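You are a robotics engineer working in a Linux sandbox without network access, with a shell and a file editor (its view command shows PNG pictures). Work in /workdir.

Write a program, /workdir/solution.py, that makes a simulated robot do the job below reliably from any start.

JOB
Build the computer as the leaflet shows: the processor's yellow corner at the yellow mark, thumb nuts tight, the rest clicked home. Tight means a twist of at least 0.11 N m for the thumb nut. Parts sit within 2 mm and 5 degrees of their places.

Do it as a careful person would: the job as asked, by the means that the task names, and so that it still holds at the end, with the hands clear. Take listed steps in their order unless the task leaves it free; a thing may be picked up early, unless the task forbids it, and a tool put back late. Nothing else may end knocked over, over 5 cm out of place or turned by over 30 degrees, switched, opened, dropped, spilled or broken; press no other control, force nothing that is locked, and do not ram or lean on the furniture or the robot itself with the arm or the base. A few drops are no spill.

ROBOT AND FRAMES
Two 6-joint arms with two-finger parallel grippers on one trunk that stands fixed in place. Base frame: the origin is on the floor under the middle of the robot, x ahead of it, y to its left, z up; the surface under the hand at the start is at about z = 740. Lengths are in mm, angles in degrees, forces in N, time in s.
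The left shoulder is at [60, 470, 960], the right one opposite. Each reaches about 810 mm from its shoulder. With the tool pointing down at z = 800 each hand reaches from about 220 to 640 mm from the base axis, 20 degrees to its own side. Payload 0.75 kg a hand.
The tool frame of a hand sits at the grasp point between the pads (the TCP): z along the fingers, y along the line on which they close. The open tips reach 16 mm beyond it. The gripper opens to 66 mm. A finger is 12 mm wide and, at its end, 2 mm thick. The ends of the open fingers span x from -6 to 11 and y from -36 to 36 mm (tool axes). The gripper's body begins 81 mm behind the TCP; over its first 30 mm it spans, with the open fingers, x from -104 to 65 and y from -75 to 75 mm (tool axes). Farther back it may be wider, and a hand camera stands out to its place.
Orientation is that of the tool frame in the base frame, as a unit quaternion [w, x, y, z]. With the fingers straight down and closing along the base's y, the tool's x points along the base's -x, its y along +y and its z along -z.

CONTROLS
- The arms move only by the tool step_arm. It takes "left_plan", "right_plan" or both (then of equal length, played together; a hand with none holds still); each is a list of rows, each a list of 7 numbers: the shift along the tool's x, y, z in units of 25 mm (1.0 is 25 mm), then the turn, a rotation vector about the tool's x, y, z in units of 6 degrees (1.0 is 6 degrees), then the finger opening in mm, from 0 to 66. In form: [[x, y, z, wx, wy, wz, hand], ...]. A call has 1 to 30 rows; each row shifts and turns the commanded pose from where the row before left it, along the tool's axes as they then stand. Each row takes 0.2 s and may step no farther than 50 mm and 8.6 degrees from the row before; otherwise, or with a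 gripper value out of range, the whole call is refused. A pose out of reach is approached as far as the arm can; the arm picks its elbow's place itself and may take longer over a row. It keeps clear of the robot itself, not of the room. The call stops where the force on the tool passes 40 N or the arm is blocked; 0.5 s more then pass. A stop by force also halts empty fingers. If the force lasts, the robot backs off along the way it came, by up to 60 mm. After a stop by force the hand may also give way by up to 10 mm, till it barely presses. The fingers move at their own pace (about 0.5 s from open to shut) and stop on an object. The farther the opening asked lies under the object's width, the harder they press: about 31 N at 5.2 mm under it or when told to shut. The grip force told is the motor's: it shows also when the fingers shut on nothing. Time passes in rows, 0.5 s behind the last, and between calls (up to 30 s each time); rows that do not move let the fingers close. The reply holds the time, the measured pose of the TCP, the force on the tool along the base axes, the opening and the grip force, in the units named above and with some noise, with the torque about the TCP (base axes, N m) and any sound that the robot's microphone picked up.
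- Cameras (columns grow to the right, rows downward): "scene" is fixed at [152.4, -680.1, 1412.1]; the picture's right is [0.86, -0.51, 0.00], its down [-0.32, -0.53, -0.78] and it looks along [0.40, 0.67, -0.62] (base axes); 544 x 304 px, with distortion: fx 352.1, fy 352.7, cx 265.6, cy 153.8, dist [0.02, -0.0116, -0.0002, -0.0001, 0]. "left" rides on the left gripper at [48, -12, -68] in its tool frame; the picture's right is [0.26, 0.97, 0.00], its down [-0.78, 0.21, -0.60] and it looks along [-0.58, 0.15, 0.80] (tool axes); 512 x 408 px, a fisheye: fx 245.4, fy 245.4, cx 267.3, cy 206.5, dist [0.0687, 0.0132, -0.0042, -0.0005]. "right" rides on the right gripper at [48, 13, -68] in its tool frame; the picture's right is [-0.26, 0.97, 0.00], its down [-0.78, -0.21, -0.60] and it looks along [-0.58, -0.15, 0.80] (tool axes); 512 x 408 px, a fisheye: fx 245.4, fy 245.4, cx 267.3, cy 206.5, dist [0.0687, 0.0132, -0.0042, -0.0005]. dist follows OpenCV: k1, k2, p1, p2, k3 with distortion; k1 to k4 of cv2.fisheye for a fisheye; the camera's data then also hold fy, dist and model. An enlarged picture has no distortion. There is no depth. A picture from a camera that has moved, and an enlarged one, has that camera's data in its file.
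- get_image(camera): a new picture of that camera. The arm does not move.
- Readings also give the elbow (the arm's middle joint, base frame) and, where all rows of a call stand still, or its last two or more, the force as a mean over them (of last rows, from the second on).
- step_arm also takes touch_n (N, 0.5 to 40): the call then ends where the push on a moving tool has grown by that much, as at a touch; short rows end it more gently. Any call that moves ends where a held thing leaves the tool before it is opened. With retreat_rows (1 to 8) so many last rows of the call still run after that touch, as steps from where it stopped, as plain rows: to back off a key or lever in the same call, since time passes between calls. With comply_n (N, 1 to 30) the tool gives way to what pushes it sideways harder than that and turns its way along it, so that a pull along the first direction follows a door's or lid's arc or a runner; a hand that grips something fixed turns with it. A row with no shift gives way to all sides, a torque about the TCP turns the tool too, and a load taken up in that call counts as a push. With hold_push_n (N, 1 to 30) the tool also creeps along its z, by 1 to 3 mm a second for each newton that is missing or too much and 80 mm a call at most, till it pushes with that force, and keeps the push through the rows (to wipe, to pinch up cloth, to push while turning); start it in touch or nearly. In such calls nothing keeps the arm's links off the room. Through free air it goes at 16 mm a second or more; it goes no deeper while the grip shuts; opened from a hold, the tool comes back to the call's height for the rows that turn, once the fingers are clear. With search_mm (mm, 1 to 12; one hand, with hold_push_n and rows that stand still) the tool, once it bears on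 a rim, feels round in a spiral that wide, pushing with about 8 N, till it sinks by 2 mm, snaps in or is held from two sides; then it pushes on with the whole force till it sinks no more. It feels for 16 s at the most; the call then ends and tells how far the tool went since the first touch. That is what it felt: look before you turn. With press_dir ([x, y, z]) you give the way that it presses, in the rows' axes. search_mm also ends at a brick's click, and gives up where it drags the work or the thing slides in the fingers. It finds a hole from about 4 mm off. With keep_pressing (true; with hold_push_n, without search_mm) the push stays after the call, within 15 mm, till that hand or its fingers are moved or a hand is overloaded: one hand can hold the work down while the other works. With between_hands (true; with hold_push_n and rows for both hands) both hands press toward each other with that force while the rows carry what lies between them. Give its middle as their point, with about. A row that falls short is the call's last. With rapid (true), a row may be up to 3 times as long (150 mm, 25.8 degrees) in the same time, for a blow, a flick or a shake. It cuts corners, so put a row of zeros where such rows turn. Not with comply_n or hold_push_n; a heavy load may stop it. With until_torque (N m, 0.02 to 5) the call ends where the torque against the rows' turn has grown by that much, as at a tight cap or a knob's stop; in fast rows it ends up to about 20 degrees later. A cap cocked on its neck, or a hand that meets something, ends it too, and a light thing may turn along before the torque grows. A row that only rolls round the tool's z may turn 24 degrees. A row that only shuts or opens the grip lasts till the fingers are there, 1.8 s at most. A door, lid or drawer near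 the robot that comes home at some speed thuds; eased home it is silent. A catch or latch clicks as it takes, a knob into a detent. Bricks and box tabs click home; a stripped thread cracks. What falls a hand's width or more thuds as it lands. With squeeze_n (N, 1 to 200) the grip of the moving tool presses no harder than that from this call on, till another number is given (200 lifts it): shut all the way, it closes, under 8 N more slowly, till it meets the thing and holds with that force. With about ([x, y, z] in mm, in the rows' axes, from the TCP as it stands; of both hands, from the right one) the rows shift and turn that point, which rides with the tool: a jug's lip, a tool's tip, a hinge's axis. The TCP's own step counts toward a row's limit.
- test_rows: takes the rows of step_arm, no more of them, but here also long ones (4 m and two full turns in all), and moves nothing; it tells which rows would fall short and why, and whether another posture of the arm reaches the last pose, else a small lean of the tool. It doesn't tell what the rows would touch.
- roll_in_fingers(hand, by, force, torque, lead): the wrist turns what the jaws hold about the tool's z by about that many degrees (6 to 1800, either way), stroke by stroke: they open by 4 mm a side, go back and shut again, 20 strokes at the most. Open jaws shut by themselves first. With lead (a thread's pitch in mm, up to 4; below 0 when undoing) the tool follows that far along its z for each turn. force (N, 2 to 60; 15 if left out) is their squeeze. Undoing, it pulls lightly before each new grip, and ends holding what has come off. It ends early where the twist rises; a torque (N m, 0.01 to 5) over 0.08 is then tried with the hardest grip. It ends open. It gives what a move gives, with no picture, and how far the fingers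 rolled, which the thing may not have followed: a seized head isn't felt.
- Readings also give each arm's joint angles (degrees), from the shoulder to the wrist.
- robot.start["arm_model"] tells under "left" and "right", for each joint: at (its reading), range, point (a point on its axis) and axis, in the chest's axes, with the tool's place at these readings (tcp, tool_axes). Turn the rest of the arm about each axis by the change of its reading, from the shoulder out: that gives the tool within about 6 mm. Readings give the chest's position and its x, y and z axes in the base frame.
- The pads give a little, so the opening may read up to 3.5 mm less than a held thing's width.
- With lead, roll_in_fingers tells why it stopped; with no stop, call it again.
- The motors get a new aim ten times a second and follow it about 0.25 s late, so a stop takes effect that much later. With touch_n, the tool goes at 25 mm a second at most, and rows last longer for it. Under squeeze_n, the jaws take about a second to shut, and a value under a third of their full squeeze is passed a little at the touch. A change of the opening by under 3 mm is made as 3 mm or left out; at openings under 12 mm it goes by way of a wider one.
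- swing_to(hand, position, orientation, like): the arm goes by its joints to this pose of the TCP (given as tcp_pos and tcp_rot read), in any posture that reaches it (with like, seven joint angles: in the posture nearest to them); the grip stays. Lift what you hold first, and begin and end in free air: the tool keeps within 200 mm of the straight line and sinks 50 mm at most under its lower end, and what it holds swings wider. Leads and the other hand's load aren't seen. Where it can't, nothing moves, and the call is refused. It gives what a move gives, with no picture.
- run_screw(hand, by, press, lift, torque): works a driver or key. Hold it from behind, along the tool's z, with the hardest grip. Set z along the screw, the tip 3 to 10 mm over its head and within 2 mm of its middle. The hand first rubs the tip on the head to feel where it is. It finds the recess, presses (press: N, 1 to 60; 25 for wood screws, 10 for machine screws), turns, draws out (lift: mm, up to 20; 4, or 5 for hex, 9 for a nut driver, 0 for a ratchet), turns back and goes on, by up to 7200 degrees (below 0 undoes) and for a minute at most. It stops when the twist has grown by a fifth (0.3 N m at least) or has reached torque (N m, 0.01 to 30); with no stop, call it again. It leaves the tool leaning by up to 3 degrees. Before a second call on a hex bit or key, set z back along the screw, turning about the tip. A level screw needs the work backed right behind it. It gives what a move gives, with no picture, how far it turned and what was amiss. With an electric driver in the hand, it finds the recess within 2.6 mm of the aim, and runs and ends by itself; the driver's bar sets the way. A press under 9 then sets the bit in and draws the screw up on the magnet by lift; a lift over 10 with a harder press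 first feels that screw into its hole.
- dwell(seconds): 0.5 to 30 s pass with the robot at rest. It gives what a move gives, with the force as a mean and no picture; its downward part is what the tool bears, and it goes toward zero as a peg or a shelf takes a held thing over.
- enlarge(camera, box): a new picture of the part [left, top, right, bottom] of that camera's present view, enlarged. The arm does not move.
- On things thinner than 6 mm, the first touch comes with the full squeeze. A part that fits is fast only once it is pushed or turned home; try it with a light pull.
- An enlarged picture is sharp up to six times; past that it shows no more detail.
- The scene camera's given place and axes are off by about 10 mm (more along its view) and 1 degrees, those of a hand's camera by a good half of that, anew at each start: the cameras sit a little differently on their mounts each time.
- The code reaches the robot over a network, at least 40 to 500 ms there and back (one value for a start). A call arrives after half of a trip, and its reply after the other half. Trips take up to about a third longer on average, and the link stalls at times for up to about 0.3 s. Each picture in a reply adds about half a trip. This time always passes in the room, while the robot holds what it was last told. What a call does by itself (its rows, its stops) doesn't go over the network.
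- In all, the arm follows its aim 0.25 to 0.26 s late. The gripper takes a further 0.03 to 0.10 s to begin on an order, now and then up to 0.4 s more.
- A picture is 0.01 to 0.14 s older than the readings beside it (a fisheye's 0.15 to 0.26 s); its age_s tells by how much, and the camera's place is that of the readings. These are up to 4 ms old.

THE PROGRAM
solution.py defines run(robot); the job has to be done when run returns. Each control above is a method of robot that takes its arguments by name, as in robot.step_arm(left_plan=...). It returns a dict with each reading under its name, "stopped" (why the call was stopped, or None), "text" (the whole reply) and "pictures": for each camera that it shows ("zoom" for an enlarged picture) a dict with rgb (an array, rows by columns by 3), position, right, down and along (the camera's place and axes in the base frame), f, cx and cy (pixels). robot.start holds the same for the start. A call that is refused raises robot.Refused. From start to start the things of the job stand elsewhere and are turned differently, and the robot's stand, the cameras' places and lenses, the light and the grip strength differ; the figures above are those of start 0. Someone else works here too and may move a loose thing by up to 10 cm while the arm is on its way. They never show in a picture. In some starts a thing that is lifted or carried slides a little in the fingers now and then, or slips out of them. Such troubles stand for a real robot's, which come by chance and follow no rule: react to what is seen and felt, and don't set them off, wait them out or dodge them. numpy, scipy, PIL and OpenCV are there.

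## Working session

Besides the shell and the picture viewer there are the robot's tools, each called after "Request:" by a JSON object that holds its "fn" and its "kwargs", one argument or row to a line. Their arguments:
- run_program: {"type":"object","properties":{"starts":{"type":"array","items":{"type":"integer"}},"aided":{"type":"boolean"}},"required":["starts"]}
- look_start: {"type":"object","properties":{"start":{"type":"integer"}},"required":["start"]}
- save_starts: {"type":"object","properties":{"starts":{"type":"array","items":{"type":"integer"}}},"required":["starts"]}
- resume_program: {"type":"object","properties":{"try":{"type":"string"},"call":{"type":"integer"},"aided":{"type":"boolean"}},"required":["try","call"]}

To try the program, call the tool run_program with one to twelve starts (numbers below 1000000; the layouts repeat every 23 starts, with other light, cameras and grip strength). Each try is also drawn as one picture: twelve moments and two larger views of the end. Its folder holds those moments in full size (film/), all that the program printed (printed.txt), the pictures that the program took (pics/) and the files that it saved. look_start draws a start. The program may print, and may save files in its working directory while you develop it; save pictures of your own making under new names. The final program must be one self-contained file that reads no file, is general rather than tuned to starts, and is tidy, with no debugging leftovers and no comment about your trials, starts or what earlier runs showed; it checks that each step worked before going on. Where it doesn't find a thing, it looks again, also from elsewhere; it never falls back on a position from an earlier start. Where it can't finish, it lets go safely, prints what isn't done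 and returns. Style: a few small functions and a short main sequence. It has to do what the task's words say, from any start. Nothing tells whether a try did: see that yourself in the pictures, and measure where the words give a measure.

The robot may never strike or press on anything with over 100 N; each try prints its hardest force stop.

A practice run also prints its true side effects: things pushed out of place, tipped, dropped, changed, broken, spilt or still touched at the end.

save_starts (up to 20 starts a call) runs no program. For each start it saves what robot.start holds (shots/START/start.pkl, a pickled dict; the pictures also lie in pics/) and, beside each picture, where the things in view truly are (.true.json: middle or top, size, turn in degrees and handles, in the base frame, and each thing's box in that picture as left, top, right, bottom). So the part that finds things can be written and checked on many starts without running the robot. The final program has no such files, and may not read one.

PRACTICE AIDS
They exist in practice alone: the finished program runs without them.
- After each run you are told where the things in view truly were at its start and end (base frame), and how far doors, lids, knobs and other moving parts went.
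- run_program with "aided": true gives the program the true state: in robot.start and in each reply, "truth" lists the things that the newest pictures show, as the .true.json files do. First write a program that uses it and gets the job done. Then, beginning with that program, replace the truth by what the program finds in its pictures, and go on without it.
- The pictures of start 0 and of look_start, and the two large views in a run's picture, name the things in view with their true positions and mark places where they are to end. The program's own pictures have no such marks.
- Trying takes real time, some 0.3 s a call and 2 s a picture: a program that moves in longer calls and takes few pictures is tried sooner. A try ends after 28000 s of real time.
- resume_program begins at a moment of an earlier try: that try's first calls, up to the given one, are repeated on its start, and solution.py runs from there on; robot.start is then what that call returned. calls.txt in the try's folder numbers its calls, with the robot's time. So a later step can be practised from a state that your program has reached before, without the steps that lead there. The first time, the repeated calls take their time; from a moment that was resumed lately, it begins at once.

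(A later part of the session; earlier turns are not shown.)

Request:
{"fn": "run_program", "kwargs": {
  "starts": [52,53,54,55]
}}

```text
start 52: the program ran to its end; ended at 299 s after 204 calls; force stops 0; side effects: none; picture: runs/033_start52/film.png
truly, at the start (base frame, mm): green motherboard middle [550.0, 270.0, 775.0], turned -90.0 degrees; processor middle [385.0, 190.0, 760.0], turned -90.0 degrees; copper cooler middle [385.0, 310.0, 766.0], turned -90.0 degrees; thumb nut middle [380.0, 115.0, 769.0], turned -90.0 degrees; thumb nut middle [380.0, 63.0, 769.0], turned -90.0 degrees; thumb nut middle [380.0, 11.0, 769.0], turned -90.0 degrees; thumb nut middle [318.0, -50.0, 753.0], turned -169.0 degrees; cooler fan middle [380.0, -110.0, 755.0], turned -90.0 degrees; purple heat sink middle [365.0, -205.0, 755.0], turned -90.0 degrees; memory stick middle [590.0, -215.0, 768.0], turned -90.0 degrees; memory stick middle [590.0, -260.0, 768.0], turned -90.0 degrees; graphics card middle [480.0, -338.0, 787.0], turned -90.0 degrees; sound card middle [415.0, -341.0, 780.0], turned -90.0 degrees; teal drive middle [610.0, -320.0, 798.0], turned -90.0 degrees; teal drive middle [610.0, -380.0, 798.0], turned -90.0 degrees; green power button middle [360.0, -310.0, 761.0], turned -90.0 degrees
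truly, at the end (base frame, mm): green motherboard middle [550.0, 270.0, 775.0], turned -90.0 degrees; processor middle [385.0, 190.0, 760.0], turned -90.0 degrees; copper cooler middle [385.0, 310.0, 766.0], turned -90.0 degrees; thumb nut middle [380.0, 115.0, 769.0], turned -90.0 degrees; thumb nut middle [380.0, 63.0, 769.0], turned -90.0 degrees; thumb nut middle [380.0, 11.0, 769.0], turned -90.0 degrees; thumb nut middle [318.0, -50.0, 753.0], turned -169.0 degrees; cooler fan middle [380.0, -110.0, 755.0], turned -90.0 degrees; purple heat sink middle [365.0, -205.0, 755.0], turned -90.0 degrees; memory stick middle [590.0, -215.0, 768.0], turned -90.0 degrees; memory stick middle [590.0, -260.0, 768.0], turned -90.0 degrees; graphics card middle [480.0, -338.0, 787.0], turned -90.0 degrees; sound card middle [415.0, -341.0, 780.0], turned -90.0 degrees; teal drive middle [610.0, -320.0, 798.0], turned -90.0 degrees; teal drive middle [610.0, -380.0, 798.0], turned -90.0 degrees; green power button middle [360.0, -310.0, 761.0], turned -90.0 degrees

start 53: the program ran to its end; ended at 317 s after 204 calls; force stops 0; side effects: none; picture: runs/033_start53/film.png
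truly, at the start (base frame, mm): green motherboard middle [600.0, 220.0, 775.0], turned -90.0 degrees; processor middle [435.0, 140.0, 760.0], turned -90.0 degrees; copper cooler middle [435.0, 260.0, 766.0], turned -90.0 degrees; thumb nut middle [340.0, 75.0, 748.0], turned -114.0 degrees; thumb nut middle [399.0, 12.0, 756.0], turned 172.0 degrees; thumb nut middle [347.0, -19.0, 748.0], turned -172.0 degrees; thumb nut middle [354.0, -112.0, 748.0], turned 145.0 degrees; cooler fan middle [430.0, -160.0, 755.0], turned -90.0 degrees; purple heat sink middle [415.0, -255.0, 755.0], turned -90.0 degrees; memory stick middle [640.0, -265.0, 768.0], turned -90.0 degrees; memory stick middle [640.0, -310.0, 768.0], turned -90.0 degrees; graphics card middle [530.0, -388.0, 787.0], turned -90.0 degrees; sound card middle [465.0, -391.0, 780.0], turned -90.0 degrees; teal drive middle [660.0, -370.0, 798.0], turned -90.0 degrees; teal drive middle [660.0, -430.0, 798.0], turned -90.0 degrees; green power button middle [410.0, -360.0, 761.0], turned -90.0 degrees
truly, at the end (base frame, mm): green motherboard middle [600.0, 220.0, 775.0], turned -90.0 degrees; processor middle [435.0, 140.0, 760.0], turned -90.0 degrees; copper cooler middle [435.0, 260.0, 766.0], turned -90.0 degrees; thumb nut middle [340.0, 75.0, 748.0], turned -114.0 degrees; thumb nut middle [399.0, 12.0, 756.0], turned 172.0 degrees; thumb nut middle [347.0, -19.0, 748.0], turned -172.0 degrees; thumb nut middle [354.0, -112.0, 748.0], turned 145.0 degrees; cooler fan middle [430.0, -160.0, 755.0], turned -90.0 degrees; purple heat sink middle [415.0, -255.0, 755.0], turned -90.0 degrees; memory stick middle [640.0, -265.0, 768.0], turned -90.0 degrees; memory stick middle [640.0, -310.0, 768.0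], turned -90.0 degrees; graphics card middle [530.0, -388.0, 787.0], turned -90.0 degrees; sound card middle [465.0, -391.0, 780.0], turned -90.0 degrees; teal drive middle [660.0, -370.0, 798.0], turned -90.0 degrees; teal drive middle [660.0, -430.0, 798.0], turned -90.0 degrees; green power button middle [410.0, -360.0, 761.0], turned -90.0 degrees

start 54: the program ran to its end; ended at 239 s after 204 calls; force stops 0; side effects: none; picture: runs/033_start54/film.png
truly, at the start (base frame, mm): green motherboard middle [550.0, 320.0, 775.0], turned -90.0 degrees; processor middle [385.0, 240.0, 760.0], turned -90.0 degrees; copper cooler middle [385.0, 360.0, 766.0], turned -90.0 degrees; thumb nut middle [315.0, 224.0, 753.0], turned -169.0 degrees; thumb nut middle [356.0, 88.0, 756.0], turned -92.0 degrees; thumb nut middle [302.0, 49.0, 748.0], turned 172.0 degrees; thumb nut middle [318.0, -31.0, 753.0], turned -174.0 degrees; cooler fan middle [380.0, -60.0, 755.0], turned -90.0 degrees; purple heat sink middle [313.0, -120.0, 752.0], turned -90.0 degrees; memory stick middle [590.0, -165.0, 768.0], turned -90.0 degrees; memory stick middle [590.0, -210.0, 768.0], turned -90.0 degrees; graphics card middle [480.0, -288.0, 787.0], turned -90.0 degrees; sound card middle [415.0, -291.0, 780.0], turned -90.0 degrees; teal drive middle [610.0, -270.0, 798.0], turned -90.0 degrees; teal drive middle [610.0, -330.0, 798.0], turned -90.0 degrees; green power button middle [360.0, -260.0, 761.0], turned -90.0 degrees
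truly, at the end (base frame, mm): green motherboard middle [550.0, 320.0, 775.0], turned -90.0 degrees; processor middle [385.0, 240.0, 760.0], turned -90.0 degrees; copper cooler middle [385.0, 360.0, 766.0], turned -90.0 degrees; thumb nut middle [315.0, 224.0, 753.0], turned -169.0 degrees; thumb nut middle [356.0, 88.0, 756.0], turned -92.0 degrees; thumb nut middle [302.0, 49.0, 748.0], turned 172.0 degrees; thumb nut middle [318.0, -31.0, 753.0], turned -174.0 degrees; cooler fan middle [380.0, -60.0, 755.0], turned -90.0 degrees; purple heat sink middle [313.0, -120.0, 752.0], turned -90.0 degrees; memory stick middle [590.0, -165.0, 768.0], turned -90.0 degrees; memory stick middle [590.0, -210.0, 768.0], turned -90.0 degrees; graphics card middle [480.0, -288.0, 787.0], turned -90.0 degrees; sound card middle [415.0, -291.0, 780.0], turned -90.0 degrees; teal drive middle [610.0, -270.0, 798.0], turned -90.0 degrees; teal drive middle [610.0, -330.0, 798.0], turned -90.0 degrees; green power button middle [360.0, -260.0, 761.0], turned -90.0 degrees

start 55: the program ran to its end; ended at 277 s after 204 calls; force stops 0; side effects: none; picture: runs/033_start55/film.png
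truly, at the start (base frame, mm): green motherboard middle [600.0, 270.0, 775.0], turned -90.0 degrees; processor middle [435.0, 190.0, 760.0], turned -90.0 degrees; copper cooler middle [435.0, 310.0, 766.0], turned -90.0 degrees; thumb nut middle [362.0, 136.0, 752.0], turned 162.0 degrees; thumb nut middle [358.0, 85.0, 752.0], turned 179.0 degrees; thumb nut middle [354.0, 19.0, 752.0], turned -169.0 degrees; thumb nut middle [364.0, -127.0, 751.0], turned -113.0 degrees; cooler fan middle [430.0, -110.0, 755.0], turned -90.0 degrees; purple heat sink middle [415.0, -205.0, 755.0], turned -90.0 degrees; memory stick middle [640.0, -215.0, 768.0], turned -90.0 degrees; memory stick middle [640.0, -260.0, 768.0], turned -90.0 degrees; graphics card middle [530.0, -338.0, 787.0], turned -90.0 degrees; sound card middle [465.0, -341.0, 780.0], turned -90.0 degrees; teal drive middle [660.0, -320.0, 798.0], turned -90.0 degrees; teal drive middle [660.0, -380.0, 798.0], turned -90.0 degrees; green power button middle [410.0, -310.0, 761.0], turned -90.0 degrees
truly, at the end (base frame, mm): green motherboard middle [600.0, 270.0, 775.0], turned -90.0 degrees; processor middle [435.0, 190.0, 760.0], turned -90.0 degrees; copper cooler middle [435.0, 310.0, 766.0], turned -90.0 degrees; thumb nut middle [362.0, 136.0, 752.0], turned 162.0 degrees; thumb nut middle [358.0, 85.0, 752.0], turned 179.0 degrees; thumb nut middle [354.0, 19.0, 752.0], turned -169.0 degrees; thumb nut middle [364.0, -127.0, 751.0], turned -113.0 degrees; cooler fan middle [430.0, -110.0, 755.0], turned -90.0 degrees; purple heat sink middle [415.0, -205.0, 755.0], turned -90.0 degrees; memory stick middle [640.0, -215.0, 768.0], turned -90.0 degrees; memory stick middle [640.0, -260.0, 768.0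], turned -90.0 degrees; graphics card middle [530.0, -338.0, 787.0], turned -90.0 degrees; sound card middle [465.0, -341.0, 780.0], turned -90.0 degrees; teal drive middle [660.0, -320.0, 798.0], turned -90.0 degrees; teal drive middle [660.0, -380.0, 798.0], turned -90.0 degrees; green power button middle [410.0, -310.0, 761.0], turned -90.0 degrees
```

```bash
cd /workdir/dev; ls; wc -l src/*; cat h.py; cat build.py
```

```text
ba.py
base0.py
build.py
dv.py
e1.py
e2.py
e3.py
e4.py
e5.py
ed.py
geom.py
h.py
he29.pkl
kin.py
kit.py
kit_p.py
kit_p2.py
kit_p3.py
kit_p4.py
lib.py
mont.py
poses29.pkl
poses29_a.pkl
src
src_bak1
t1.py
t10.py
t11.py
t12.py
t13.py
t14.py
t15.py
t16.py
t17.py
t18.py
t19.py
t2.py
t20.py
t21.py
t22.py
t3.py
t4.py
t5.py
t6.py
t7.py
t8.py
t9.py
vision.py
vw.py
x1.py
x2.py
x3.py
x4.py
xc.py
  199 src/a_geom.py
  216 src/b_vision.py
  153 src/c_kit.py
   65 src/d_kin.py
  258 src/e_arm.py
  141 src/f_scene.py
  150 src/g_plan.py
   89 src/h_skills.py
   48 src/i_screw.py
 1319 total


# ======== development harness
import pickle, base64, traceback, time, zlib
np.set_printoptions(precision=2,suppress=True,linewidth=200)
class Counted:
    def __init__(s, robot, n): s._r=robot; s.n=n; s.start=robot.start; s.Refused=robot.Refused; s.last=robot.start; s.t=0; s.truth={}
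    def __getattr__(s,k):
        f=getattr(s._r,k)
        def g(**a):
            if k!='test_rows': s.n+=1
            r=f(**a)
            if 'time_s' in r: s.last=r; s.t=r['time_s']
            extra=[l for l in r['text'].split('\n') if l.strip() and not l.startswith(('left_','right_','time_s','chest','left joints allow','right joints allow'))]
            if extra and k not in ('get_image','enlarge'): SAY.append('   #%d %s: '%(s.n,k)+' | '.join(extra)[:260])
            if 'truth' in r: s.truth=r['truth']
            return r
        return g
def get_state(scene):
    ix={id(p):i for i,p in enumerate(scene.parts)}
    arms=[dict({k:v for k,v in vars(a).items() if k not in ('robot','held','grasp','sample')},sample=dict(a.sample,rgb=np.zeros(a.sample['rgb'].shape[:2]+(0,))),held=ix.get(id(a.held)),grasp=dict(vars(a.grasp)) if a.grasp else None) for a in scene.arms]
    parts=[{k:v for k,v in vars(p).items() if k not in ('shape','kind')} for p in scene.parts]
    rest={k:v for k,v in vars(scene).items() if k not in ('robot','arms','parts','bench','leaflet')}
    return pickle.dumps((arms,parts,rest))
def set_state(blob,robot=None):
    arms,parts,rest=pickle.loads(blob)
    scene=Scene.__new__(Scene); scene.robot=robot; vars(scene).update(rest)
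    scene.bench, scene.leaflet = Body(BENCH, frame()), Body(LEAFLET, frame())
    scene.parts=[Part(kind, home) for kind in KINDS.values() for home in kind.homes]
    for p,d in zip(scene.parts,parts): vars(p).update(d)
    scene.arms=[]
    for d in arms:
        a=Arm.__new__(Arm); vars(a).update(d); a.robot=robot
        a.held=None if d['held'] is None else scene.parts[d['held']]
        if d['grasp']: a.grasp=Grasp.__new__(Grasp); vars(a.grasp).update(d['grasp'])
        scene.arms.append(a)
    return scene
LOG=[]; CK={}; G={}
def snap(label,shots=()):
    sc=G['scene']
    LOG.append((sc.robot.n,label,[({k:v for k,v in vars(s).items() if k not in ('slopes','rgb')},cv2.imencode('.jpg',s.rgb,[1,96])[1]) for s in shots],get_state(sc)))
SAY=[]
def say(*a):
    r=G['scene'].robot; SAY.append(' '.join(map(str,['[%d %.0fs]'%(r.n,r.t),*[round(float(x),2) if isinstance(x,(float,np.floating)) else x for x in a]])))
def checkpoint(name):
    sc=G['scene']
    sc.arms[0].call('dwell',seconds=0.5)
    CK[name]=(sc.robot.n,get_state(sc)); say('checkpoint',name)
def run(robot):
    try:
        if RESUME:
            n,blob=pickle.loads(zlib.decompress(base64.b64decode(RESUME)))
            r=Counted(robot,n); G['scene']=set_state(blob,r)
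        else:
            r=Counted(robot,0); G['scene']=Scene(r)
        experiment(G['scene'])
    except Exception: SAY.append(traceback.format_exc(limit=-6)); print(traceback.format_exc(limit=-1)[-200:])
    finally:
        say('end'); open('say.txt','w').write('\n'.join(SAY)+'\n'); pickle.dump(LOG,open('log.pkl','wb')); pickle.dump(CK,open('ck.pkl','wb'))
# python build.py experiment.py [run-folder checkpoint]
import sys,glob,pickle,base64,zlib
src=''.join(open(f).read() for f in sorted(glob.glob('/workdir/dev/src/*.py')))
res=None
if len(sys.argv)>2:
    d=glob.glob('/workdir/runs/%s*'%sys.argv[2])[0]; ck=pickle.load(open(d+'/ck.pkl','rb'))[sys.argv[3]]
    res=base64.b64encode(zlib.compress(pickle.dumps(ck))); print('resume',d.split('/')[-1],'call',ck[0])
open('/workdir/solution.py','w').write(src+open('/workdir/dev/h.py').read()+'RESUME=%r\n'%res+open('/workdir/dev/xc.py').read()+open(sys.argv[1]).read())
```

```bash
cd /workdir/dev; cat src/a_geom.py src/b_vision.py
```

```text
from itertools import product

import cv2
import numpy as np
from scipy.spatial import ConvexHull
from scipy.spatial.transform import Rotation


# ---------------------------------------------------------------- geometry

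X, Y, Z = np.eye(3)


def unit(v):
    v = np.asarray(v, float)
    return v / np.maximum(np.linalg.norm(v, axis=-1, keepdims=True), 1e-9)


def rot(v):
    """Rotation matrix of a rotation vector in degrees."""
    return Rotation.from_rotvec(np.radians(v)).as_matrix()


def rotvec(R):
    return np.degrees(Rotation.from_matrix(R[:3, :3]).as_rotvec())


def frame(p=(0, 0, 0), R=None):
    T = np.eye(4)
    T[:3, 3] = p
    if R is not None:
        T[:3, :3] = R
    return T


def inv(T):
    return frame(-T[:3, :3].T @ T[:3, 3], T[:3, :3].T)


def apply(T, points):
    return np.asarray(points, float) @ T[:3, :3].T + T[:3, 3]


def twist(d):
    """Pose from a shift (mm) and a rotation vector (degrees)."""
    return frame(d[:3], rot(d[3:]))


def untwist(T):
    return np.r_[T[:3, 3], rotvec(T)]


def turned(T, v, about):
    """T turned by the rotation vector v (world axes) about a world point."""
    return frame(about, rot(v)) @ frame(-np.asarray(about, float)) @ T


def shifted(T, v):
    return frame(v) @ T


def angle(a, b):
    return np.degrees(np.arccos(np.clip(unit(a) @ unit(b), -1, 1)))


def heading(v):
    return np.degrees(np.arctan2(v[1], v[0]))


def wrap(a):
    return (a + 180) % 360 - 180


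# ---------------------------------------------------------------- solid models

class Solid:
    """A convex solid with a colour; `side` is the colour of its upright faces."""

    def __init__(self, points, colour, side=None, weight=1.0):
        self.points = np.asarray(points, float)
        self.colour, self.weight = colour, weight
        self.side = colour if side is None else side
        hull = ConvexHull(self.points)
        self.planes, face = np.unique(hull.equations.round(4) + 0.0, axis=0, return_inverse=True)
        face = face.ravel()
        self.edges = [(*np.delete(tri, k), face[i], face[j])
                      for i, tri in enumerate(hull.simplices)
                      for k, j in enumerate(hull.neighbors[i]) if j > i and face[i] != face[j]]


def prism(outline, z0, z1, colour, **more):
    return Solid([(x, y, z) for x, y in outline for z in (z0, z1)], colour, **more)


def box(x0, x1, y0, y1, z0, z1, colour, **more):
    return prism([(x0, y0), (x1, y0), (x1, y1), (x0, y1)], z0, z1, colour, **more)


def block(x, y, dx, dy, z0, z1, colour, **more):
    return box(x - dx / 2, x + dx / 2, y - dy / 2, y + dy / 2, z0, z1, colour, **more)


def disc(x, y, r, z0, z1, colour, sides=16, turn=0, **more):
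    a = np.radians(turn + np.arange(sides) * 360 / sides)
    r = r * (1.012 if sides == 16 else 1)
    return prism(np.c_[x + r * np.cos(a), y + r * np.sin(a)], z0, z1, colour, **more)


class Shape:
    """Solids joined to one rigid model, with sample points along their edges."""

    def __init__(self, solids, spacing=1.0):
        self.solids = solids
        count = max(len(s.planes) for s in solids)
        self.planes = np.array([s.planes[np.arange(count) % len(s.planes)] for s in solids], np.float32)
        self.low = np.array([s.points.min(0) for s in solids])
        self.high = np.array([s.points.max(0) for s in solids])
        self.centres = (self.low + self.high) / 2
        self.radii = np.linalg.norm(self.high - self.low, axis=1) / 2
        self.colours = np.array([[s.side, s.colour] for s in solids], float)
        rows = []
        for k, s in enumerate(solids):
            for a, b, f, g in s.edges if s.weight else ():
                a, b = s.points[a], s.points[b]
                length = np.linalg.norm(b - a)
                if length > 0.4:
                    n = max(1, int(length / max(spacing, length / 150)))
                    rest = np.r_[(b - a) / length, s.planes[f, :3], s.planes[g, :3], length / n, s.weight, k]
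                    rows.append(np.c_[a + np.outer((np.arange(n) + 0.5) / n, b - a), np.tile(rest, (n, 1))])
        self.samples = np.vstack(rows) if rows else np.zeros((0, 15))
        self.middle = (self.low.min(0) + self.high.max(0)) / 2
        self.radius = np.linalg.norm(self.high.max(0) - self.middle)

    def cast(self, origin, rays):
        """Depth, solid and face normal of the first hit of each ray that hits."""
        to = self.centres - origin
        ray, solid = np.nonzero((rays @ to.T) > np.sqrt(np.maximum((to ** 2).sum(1) - self.radii ** 2, 0))
                                - 1e9 * ((to ** 2).sum(1) < self.radii ** 2))
        step = 1 / np.where(np.abs(rays) < 1e-9, 1e-9, rays)[ray]
        t0, t1 = (self.low[solid] - origin) * step, (self.high[solid] - origin) * step
        near = np.minimum(t0, t1).max(1) <= np.maximum(t0, t1).min(1)
        ray, solid = ray[near], solid[near]
        height = (self.planes[..., :3] @ origin + self.planes[..., 3])[solid]
        slope = np.einsum('nfk,nk->nf', self.planes[solid, :, :3], rays[ray].astype(np.float32))
        t = -height / np.where(np.abs(slope) < 1e-9, 1e-9, slope)
        entry = np.where(slope <= -1e-9, t, -np.inf)
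        depth, face = entry.max(1, initial=-np.inf), entry.argmax(1) if len(ray) else ray
        hit = (depth <= np.where(slope > -1e-9, t, np.inf).min(1, initial=np.inf)) & (depth > 0)
        order = np.flatnonzero(hit)[np.argsort(-depth[hit])]
        return ray[order], depth[order], solid[order], self.planes[solid[order], face[order], :3]

    def skin(self, spacing):
        """Points spread over the surface, corners included."""
        points = []
        for s in self.solids:
            for corners in s.points[ConvexHull(s.points).simplices]:
                n = int(np.linalg.norm(corners - corners[[1, 2, 0]], axis=1).max() / spacing * 1.5) + 1
                points += [np.array([i, j, n - i - j]) @ corners / n for i in range(n + 1) for j in range(n + 1 - i)]
        points = np.array(points)
        points = points[np.unique((points / spacing).round(), axis=0, return_index=True)[1]]
        return np.vstack([points] + [s.points for s in self.solids if len(s.points) <= 8])

    def distance(self, points, within=30):
        """Roughly how far each point lies outside the shape."""
        found = np.full(len(points), float(within))
        close = np.flatnonzero(((points > self.low.min(0) - within) & (points < self.high.max(0) + within)).all(1))
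        outside = np.maximum(np.maximum(self.low - points[close, None], points[close, None] - self.high), 0)
        boxed = np.linalg.norm(outside, axis=2)
        point, solid = np.nonzero(boxed < within)
        planes = self.planes[solid]
        faced = (np.einsum('nfk,nk->nf', planes[..., :3], points[close[point]]) + planes[..., 3]).max(1, initial=-99)
        np.minimum.at(found, close[point], np.where(faced > 0, np.maximum(faced, boxed[point, solid]), faced))
        return found


class Body:
    """A shape at a pose in the world."""

    def __init__(self, shape, pose):
        self.shape, self.pose = shape, pose

    def distance(self, points):
        return self.shape.distance(apply(inv(self.pose), points))


def cast(bodies, origin, rays):
    """Depth, body index, normal and shaded colour of what each ray meets first."""
    n = len(rays)
    depth, index, normal, colour = np.full(n, np.inf), np.full(n, -1), np.zeros((n, 3)), np.full((n, 3), np.nan)
    for k, body in enumerate(bodies):
        back = inv(body.pose)
        ray, t, solid, face = body.shape.cast(apply(back, origin), rays @ back[:3, :3].T)
        first = t < depth[ray]
        ray, solid, face = ray[first], solid[first], face[first]
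        depth[ray], index[ray], normal[ray] = t[first], k, face @ body.pose[:3, :3].T
        colour[ray] = body.shape.colours[solid, (face[:, 2] > 0.7).astype(int)]
    return depth, index, normal, colour * (0.65 + 0.35 * np.clip(normal[:, 2:], -0.5, 1))


# ---------------------------------------------------------------- pictures and model fitting

def tone(rgb):
    """Colours on a scale on which shade and colour cast are mere offsets."""
    return np.log(np.asarray(rgb, np.float32) + 18)


class Shot:
    """A picture and the pose of the camera that took it."""

    def __init__(self, picture, pose):
        self.rgb, self.pose = picture['rgb'], pose
        self.size = np.array(self.rgb.shape[1::-1])
        self.f = np.array([picture['f'], picture.get('fy', picture['f'])])
        self.c = np.array([picture['cx'], picture['cy']]) - 0.5
        self.model = picture.get('model')
        self.k = picture.get('dist')
        self.slopes = {}

    def bend(self, a):
        """Distorted radius in focal lengths at an angle from the axis."""
        if self.model == 'fisheye':
            return a * (1 + sum(k * a ** (2 * i + 2) for i, k in enumerate(self.k)))
        r = np.tan(np.minimum(a, 1.4))
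        return r * (1 + self.k[0] * r ** 2 + self.k[1] * np.minimum(r, 1.2) ** 4) if self.model else r

    def project(self, points):
        q = apply(inv(self.pose), points)
        r = np.maximum(np.hypot(q[..., 0], q[..., 1]), 1e-9)
        a = np.minimum(np.arctan2(r, q[..., 2]), 1.6)
        return q[..., :2] * (self.bend(a) / r)[..., None] * self.f + self.c

    def rays(self, pixels):
        q = (pixels - self.c) / self.f
        r = np.maximum(np.linalg.norm(q, axis=-1), 1e-9)
        table = np.linspace(0, 1.4, 1500)
        a = np.interp(r, self.bend(table), table)
        return np.concatenate([q * (np.sin(a) / r)[..., None], np.cos(a)[..., None]], -1) @ self.pose[:3, :3].T

    def inside(self, pixels, margin=4):
        ok = ((pixels > margin) & (pixels < self.size - 1 - margin)).all(-1)
        if self.model == 'fisheye':
            ok &= np.linalg.norm(pixels - self.c, axis=-1) < 1.1 * self.f[0] - margin
        return ok

    def slope(self, blur):
        """Colour gradients along x and y, scaled to the height of a step."""
        if blur not in self.slopes:
            smooth = cv2.GaussianBlur(tone(self.rgb), (0, 0), blur)
            gain = 2.5 * np.hypot(blur, 1) / 8
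            self.slopes[blur] = np.dstack([cv2.Sobel(smooth, -1, 1, 0, scale=gain),
                                           cv2.Sobel(smooth, -1, 0, 1, scale=gain)])
        return self.slopes[blur]


def lookup(image, pixels):
    flat = pixels.reshape(len(pixels), -1, 2).astype(np.float32)
    parts = [cv2.remap(image[..., i:i + 3], flat, None, cv2.INTER_LINEAR) for i in range(0, image.shape[2], 3)]
    return np.concatenate(parts, -1).reshape(*pixels.shape[:-1], -1)


class Edges:
    """The edges of some bodies that a shot should show, with the colour step across each."""

    def __init__(self, shot, bodies, others, gap=5.0):
        self.shot = shot
        eye = shot.pose[:3, 3]
        found = [self.facing(body, gap) for body in bodies]
        points, tangents, weight = (np.concatenate(part) for part in zip(*found))
        pixels = shot.project(points)
        along = unit(shot.project(points + 0.1 * tangents) - pixels)
        across = along[:, ::-1] * [-1, 1]
        n, distance = len(points), np.linalg.norm(points - eye, axis=1)
        sides = [shot.rays(pixels + side * across) for side in (1.2, -1.2)]
        depth, index, normal, colour = cast(bodies + others, eye, np.vstack([unit(points - eye), *sides]))
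        ok = (depth[:n] > distance - 0.4) & (np.minimum(depth[n:2 * n], depth[2 * n:]) > distance * 0.96 - 2)
        tones = tone(np.nan_to_num(colour[n:], nan=120))
        step = tones[:n] - tones[n:]
        size = np.linalg.norm(step, axis=1)
        known = (index[n:2 * n] >= 0) & (index[2 * n:] >= 0)
        crease = (normal[n:2 * n] * normal[2 * n:]).sum(1) < 0.8
        signed = size > np.where(known, 0.4, 1.2)
        ok &= signed | ((crease | (size > 0.15)) & (np.maximum(tones[:n], tones[n:]).max(1) > 4.0))
        self.points, self.pixels, self.across = points[ok], pixels[ok], across[ok]
        self.step, self.signed = unit(step)[ok].astype(np.float32), signed[ok]
        self.weight = (weight * np.where(signed, np.minimum(size, 1), 0.3))[ok]

    def facing(self, body, gap):
        """Samples of one body that face the camera, thinned to a gap in pixels."""
        shot, rows = self.shot, body.shape.samples
        view = apply(inv(body.pose), shot.pose[:3, 3]) - rows[:, :3]
        front = [(view * rows[:, k:k + 3]).sum(1) > 0 for k in (6, 9)]
        sharp = (rows[:, 6:9] * rows[:, 9:12]).sum(1) < 0.8
        rows = rows[(front[0] != front[1]) | (front[0] & sharp)]
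        points, tangents = apply(body.pose, rows[:, :3]), rows[:, 3:6] @ body.pose[:3, :3].T
        pixels = shot.project(points)
        length = np.linalg.norm(shot.project(points + tangents * rows[:, 12:13]) - pixels, axis=1)
        total = np.cumsum(np.minimum(length, gap) * shot.inside(pixels)) // gap
        keep = np.diff(total, prepend=0) > 0
        return points[keep], tangents[keep], rows[keep, 13]

    def motion(self, base):
        """Pixel motion of the samples per unit of each of the six pose changes in the base frame."""
        local = apply(inv(base), self.points)
        moves = [self.shot.project(apply(base @ twist(0.05 * d), local)) for d in np.eye(6)]
        return (np.stack(moves, -1) - self.pixels[..., None]) / 0.05

    def response(self, pixels, blur, some=slice(None)):
        """How well the picture at these pixels (samples by trials) looks like each edge, from 0 to 1."""
        g = lookup(self.shot.slope(blur), pixels)
        across, step = self.across[some, None].astype(np.float32), self.step[some, None]
        normal = g[..., :3] * across[..., :1] + g[..., 3:] * across[..., 1:]
        skew = np.linalg.norm(g[..., :3] * across[..., 1:] - g[..., 3:] * across[..., :1], axis=-1)
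        size = np.linalg.norm(normal, axis=-1)
        match = (normal * step).sum(-1)
        match = np.where(self.signed[some, None], match - 0.4 * np.sqrt(np.maximum(size ** 2 - match ** 2, 0)), size)
        match = np.maximum(match - 0.7 * skew, 0)
        return match / (match + 0.25)

    def measure(self, reach, blur):
        """Offset to the best edge nearby along each sample's normal, and its strength."""
        offsets = np.arange(-reach, reach + 0.1, 0.5)
        score = self.response(self.pixels[:, None] + offsets[:, None] * self.across[:, None], blur)
        peak = (score[:, 1:-1] >= score[:, :-2]) & (score[:, 1:-1] > score[:, 2:])
        best = (score[:, 1:-1] * peak * np.exp(-0.7 * (offsets[1:-1] / reach) ** 2)).argmax(1)
        rows = np.arange(len(best))
        a, b, c = (score[rows, best + k] for k in range(3))
        exact = offsets[best + 1] + 0.25 * np.clip((c - a) / np.maximum(2 * b - a - c, 1e-6), -1, 1)
        return exact, b * peak[rows, best] * (b > 0.15)


class Fit:
    """The rigid move that lays some bodies onto their edges in the shots.

    `spread` gives the expected error (mm and degrees) along and about the axes of `base`:
    six numbers, or the square root of a covariance matrix.
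    """

    def __init__(self, shots, bodies, others, base, spread, search=True):
        self.shots, self.bodies, self.others = shots, bodies, others
        self.base, self.spread = base, np.diag(spread) if np.ndim(spread) == 1 else spread
        self.change, self.score, self.count = np.zeros(6), 0.0, 0
        self.doubt = self.spread @ self.spread.T
        if search:
            self.search()
        for reach, blur in ((5, 1.3), (3, 0.9)):
            self.refine(reach, blur)

    @property
    def move(self):
        return self.base @ twist(self.change) @ inv(self.base)

    @property
    def good(self):
        return self.score > 0.4 and self.count > 12

    def edges(self, gap):
        bodies = [Body(b.shape, self.move @ b.pose) for b in self.bodies]
        found = [Edges(shot, bodies, self.others, gap) for shot in self.shots]
        return [e for e in found if len(e.points) > 3]

    def search(self, trials=500):
        """Annealed random search through the expected error, from blurred to sharp."""
        rng = np.random.default_rng(0)
        sets = []
        for e in self.edges(5):
            some = rng.permutation(len(e.points))[:400 // len(self.shots)]
            sets.append((e, some, e.motion(self.base)[some] @ self.spread))
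        if not sets:
            return
        motion = np.concatenate([m for _, _, m in sets])
        metric = np.einsum('nij,nik->jk', motion, motion) / len(motion)
        wide = np.sqrt(np.trace(metric))
        pool, blurs = np.zeros((1, 6)), [b for b in (9, 6, 6, 4, 4, 2.5, 2.5, 1.3) if b < max(0.5 * wide, 3)]
        for k, blur in enumerate(blurs):
            scatter = np.linalg.cholesky(np.linalg.inv(np.eye(6) + (k > 0) * metric / blur ** 2))
            count = trials * (1 if k else 4)
            pool = np.vstack([pool, pool[rng.integers(len(pool), size=count)] + rng.normal(size=(count, 6)) @ scatter.T])
            score = sum(e.weight[some] @ e.response(e.pixels[some, None] + np.einsum('nij,tj->nti', m, pool), blur, some)
                        for e, some, m in sets) / sum(e.weight[some].sum() for e, some, _ in sets)
            pool = pool[np.argsort(0.002 * (pool ** 2).sum(1) - score)[:24 if k < 3 else 8]]
        self.change = self.spread @ pool[0]

    def refine(self, reach, blur):
        """Robust least squares on the distances to the nearest matching edges."""
        found = self.edges(4)
        if not found:
            self.score, self.count = 0.0, 0
            return
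        base = self.base @ twist(self.change)
        J = np.vstack([np.einsum('ni,nij->nj', e.across, e.motion(base)) for e in found])
        offset, strength = (np.concatenate(part) for part in zip(*(e.measure(reach, blur) for e in found)))
        weight = np.concatenate([e.weight for e in found])
        prior, d = np.linalg.inv(self.spread @ self.spread.T), np.zeros(6)
        for scale in np.geomspace(0.6 * reach, 0.25 * reach, 6):
            w = weight * strength / (1 + ((offset - J @ d) / scale) ** 2) ** 2
            information = J.T @ (J * w[:, None]) + prior
            d = np.linalg.solve(information, J.T @ (w * offset) - prior @ self.change)
        self.change = untwist(twist(self.change) @ twist(d))
        good = (np.abs(offset - J @ d) < 1.3) & (strength > 0)
        self.score, self.count = (weight * good).sum() / weight.sum(), int(good.sum())
        self.doubt = np.linalg.inv(information)


def camera_pose(picture):
    """The pose that the robot reports for a picture's camera."""
    u, _, v = np.linalg.svd(np.array([picture['right'], picture['down'], picture['along']]).T)
    return frame(picture['position'], u @ v)




def hue(rgb):
    """Colour without its brightness."""
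    t = tone(rgb)
    return t - t.mean(-1, keepdims=True)
```

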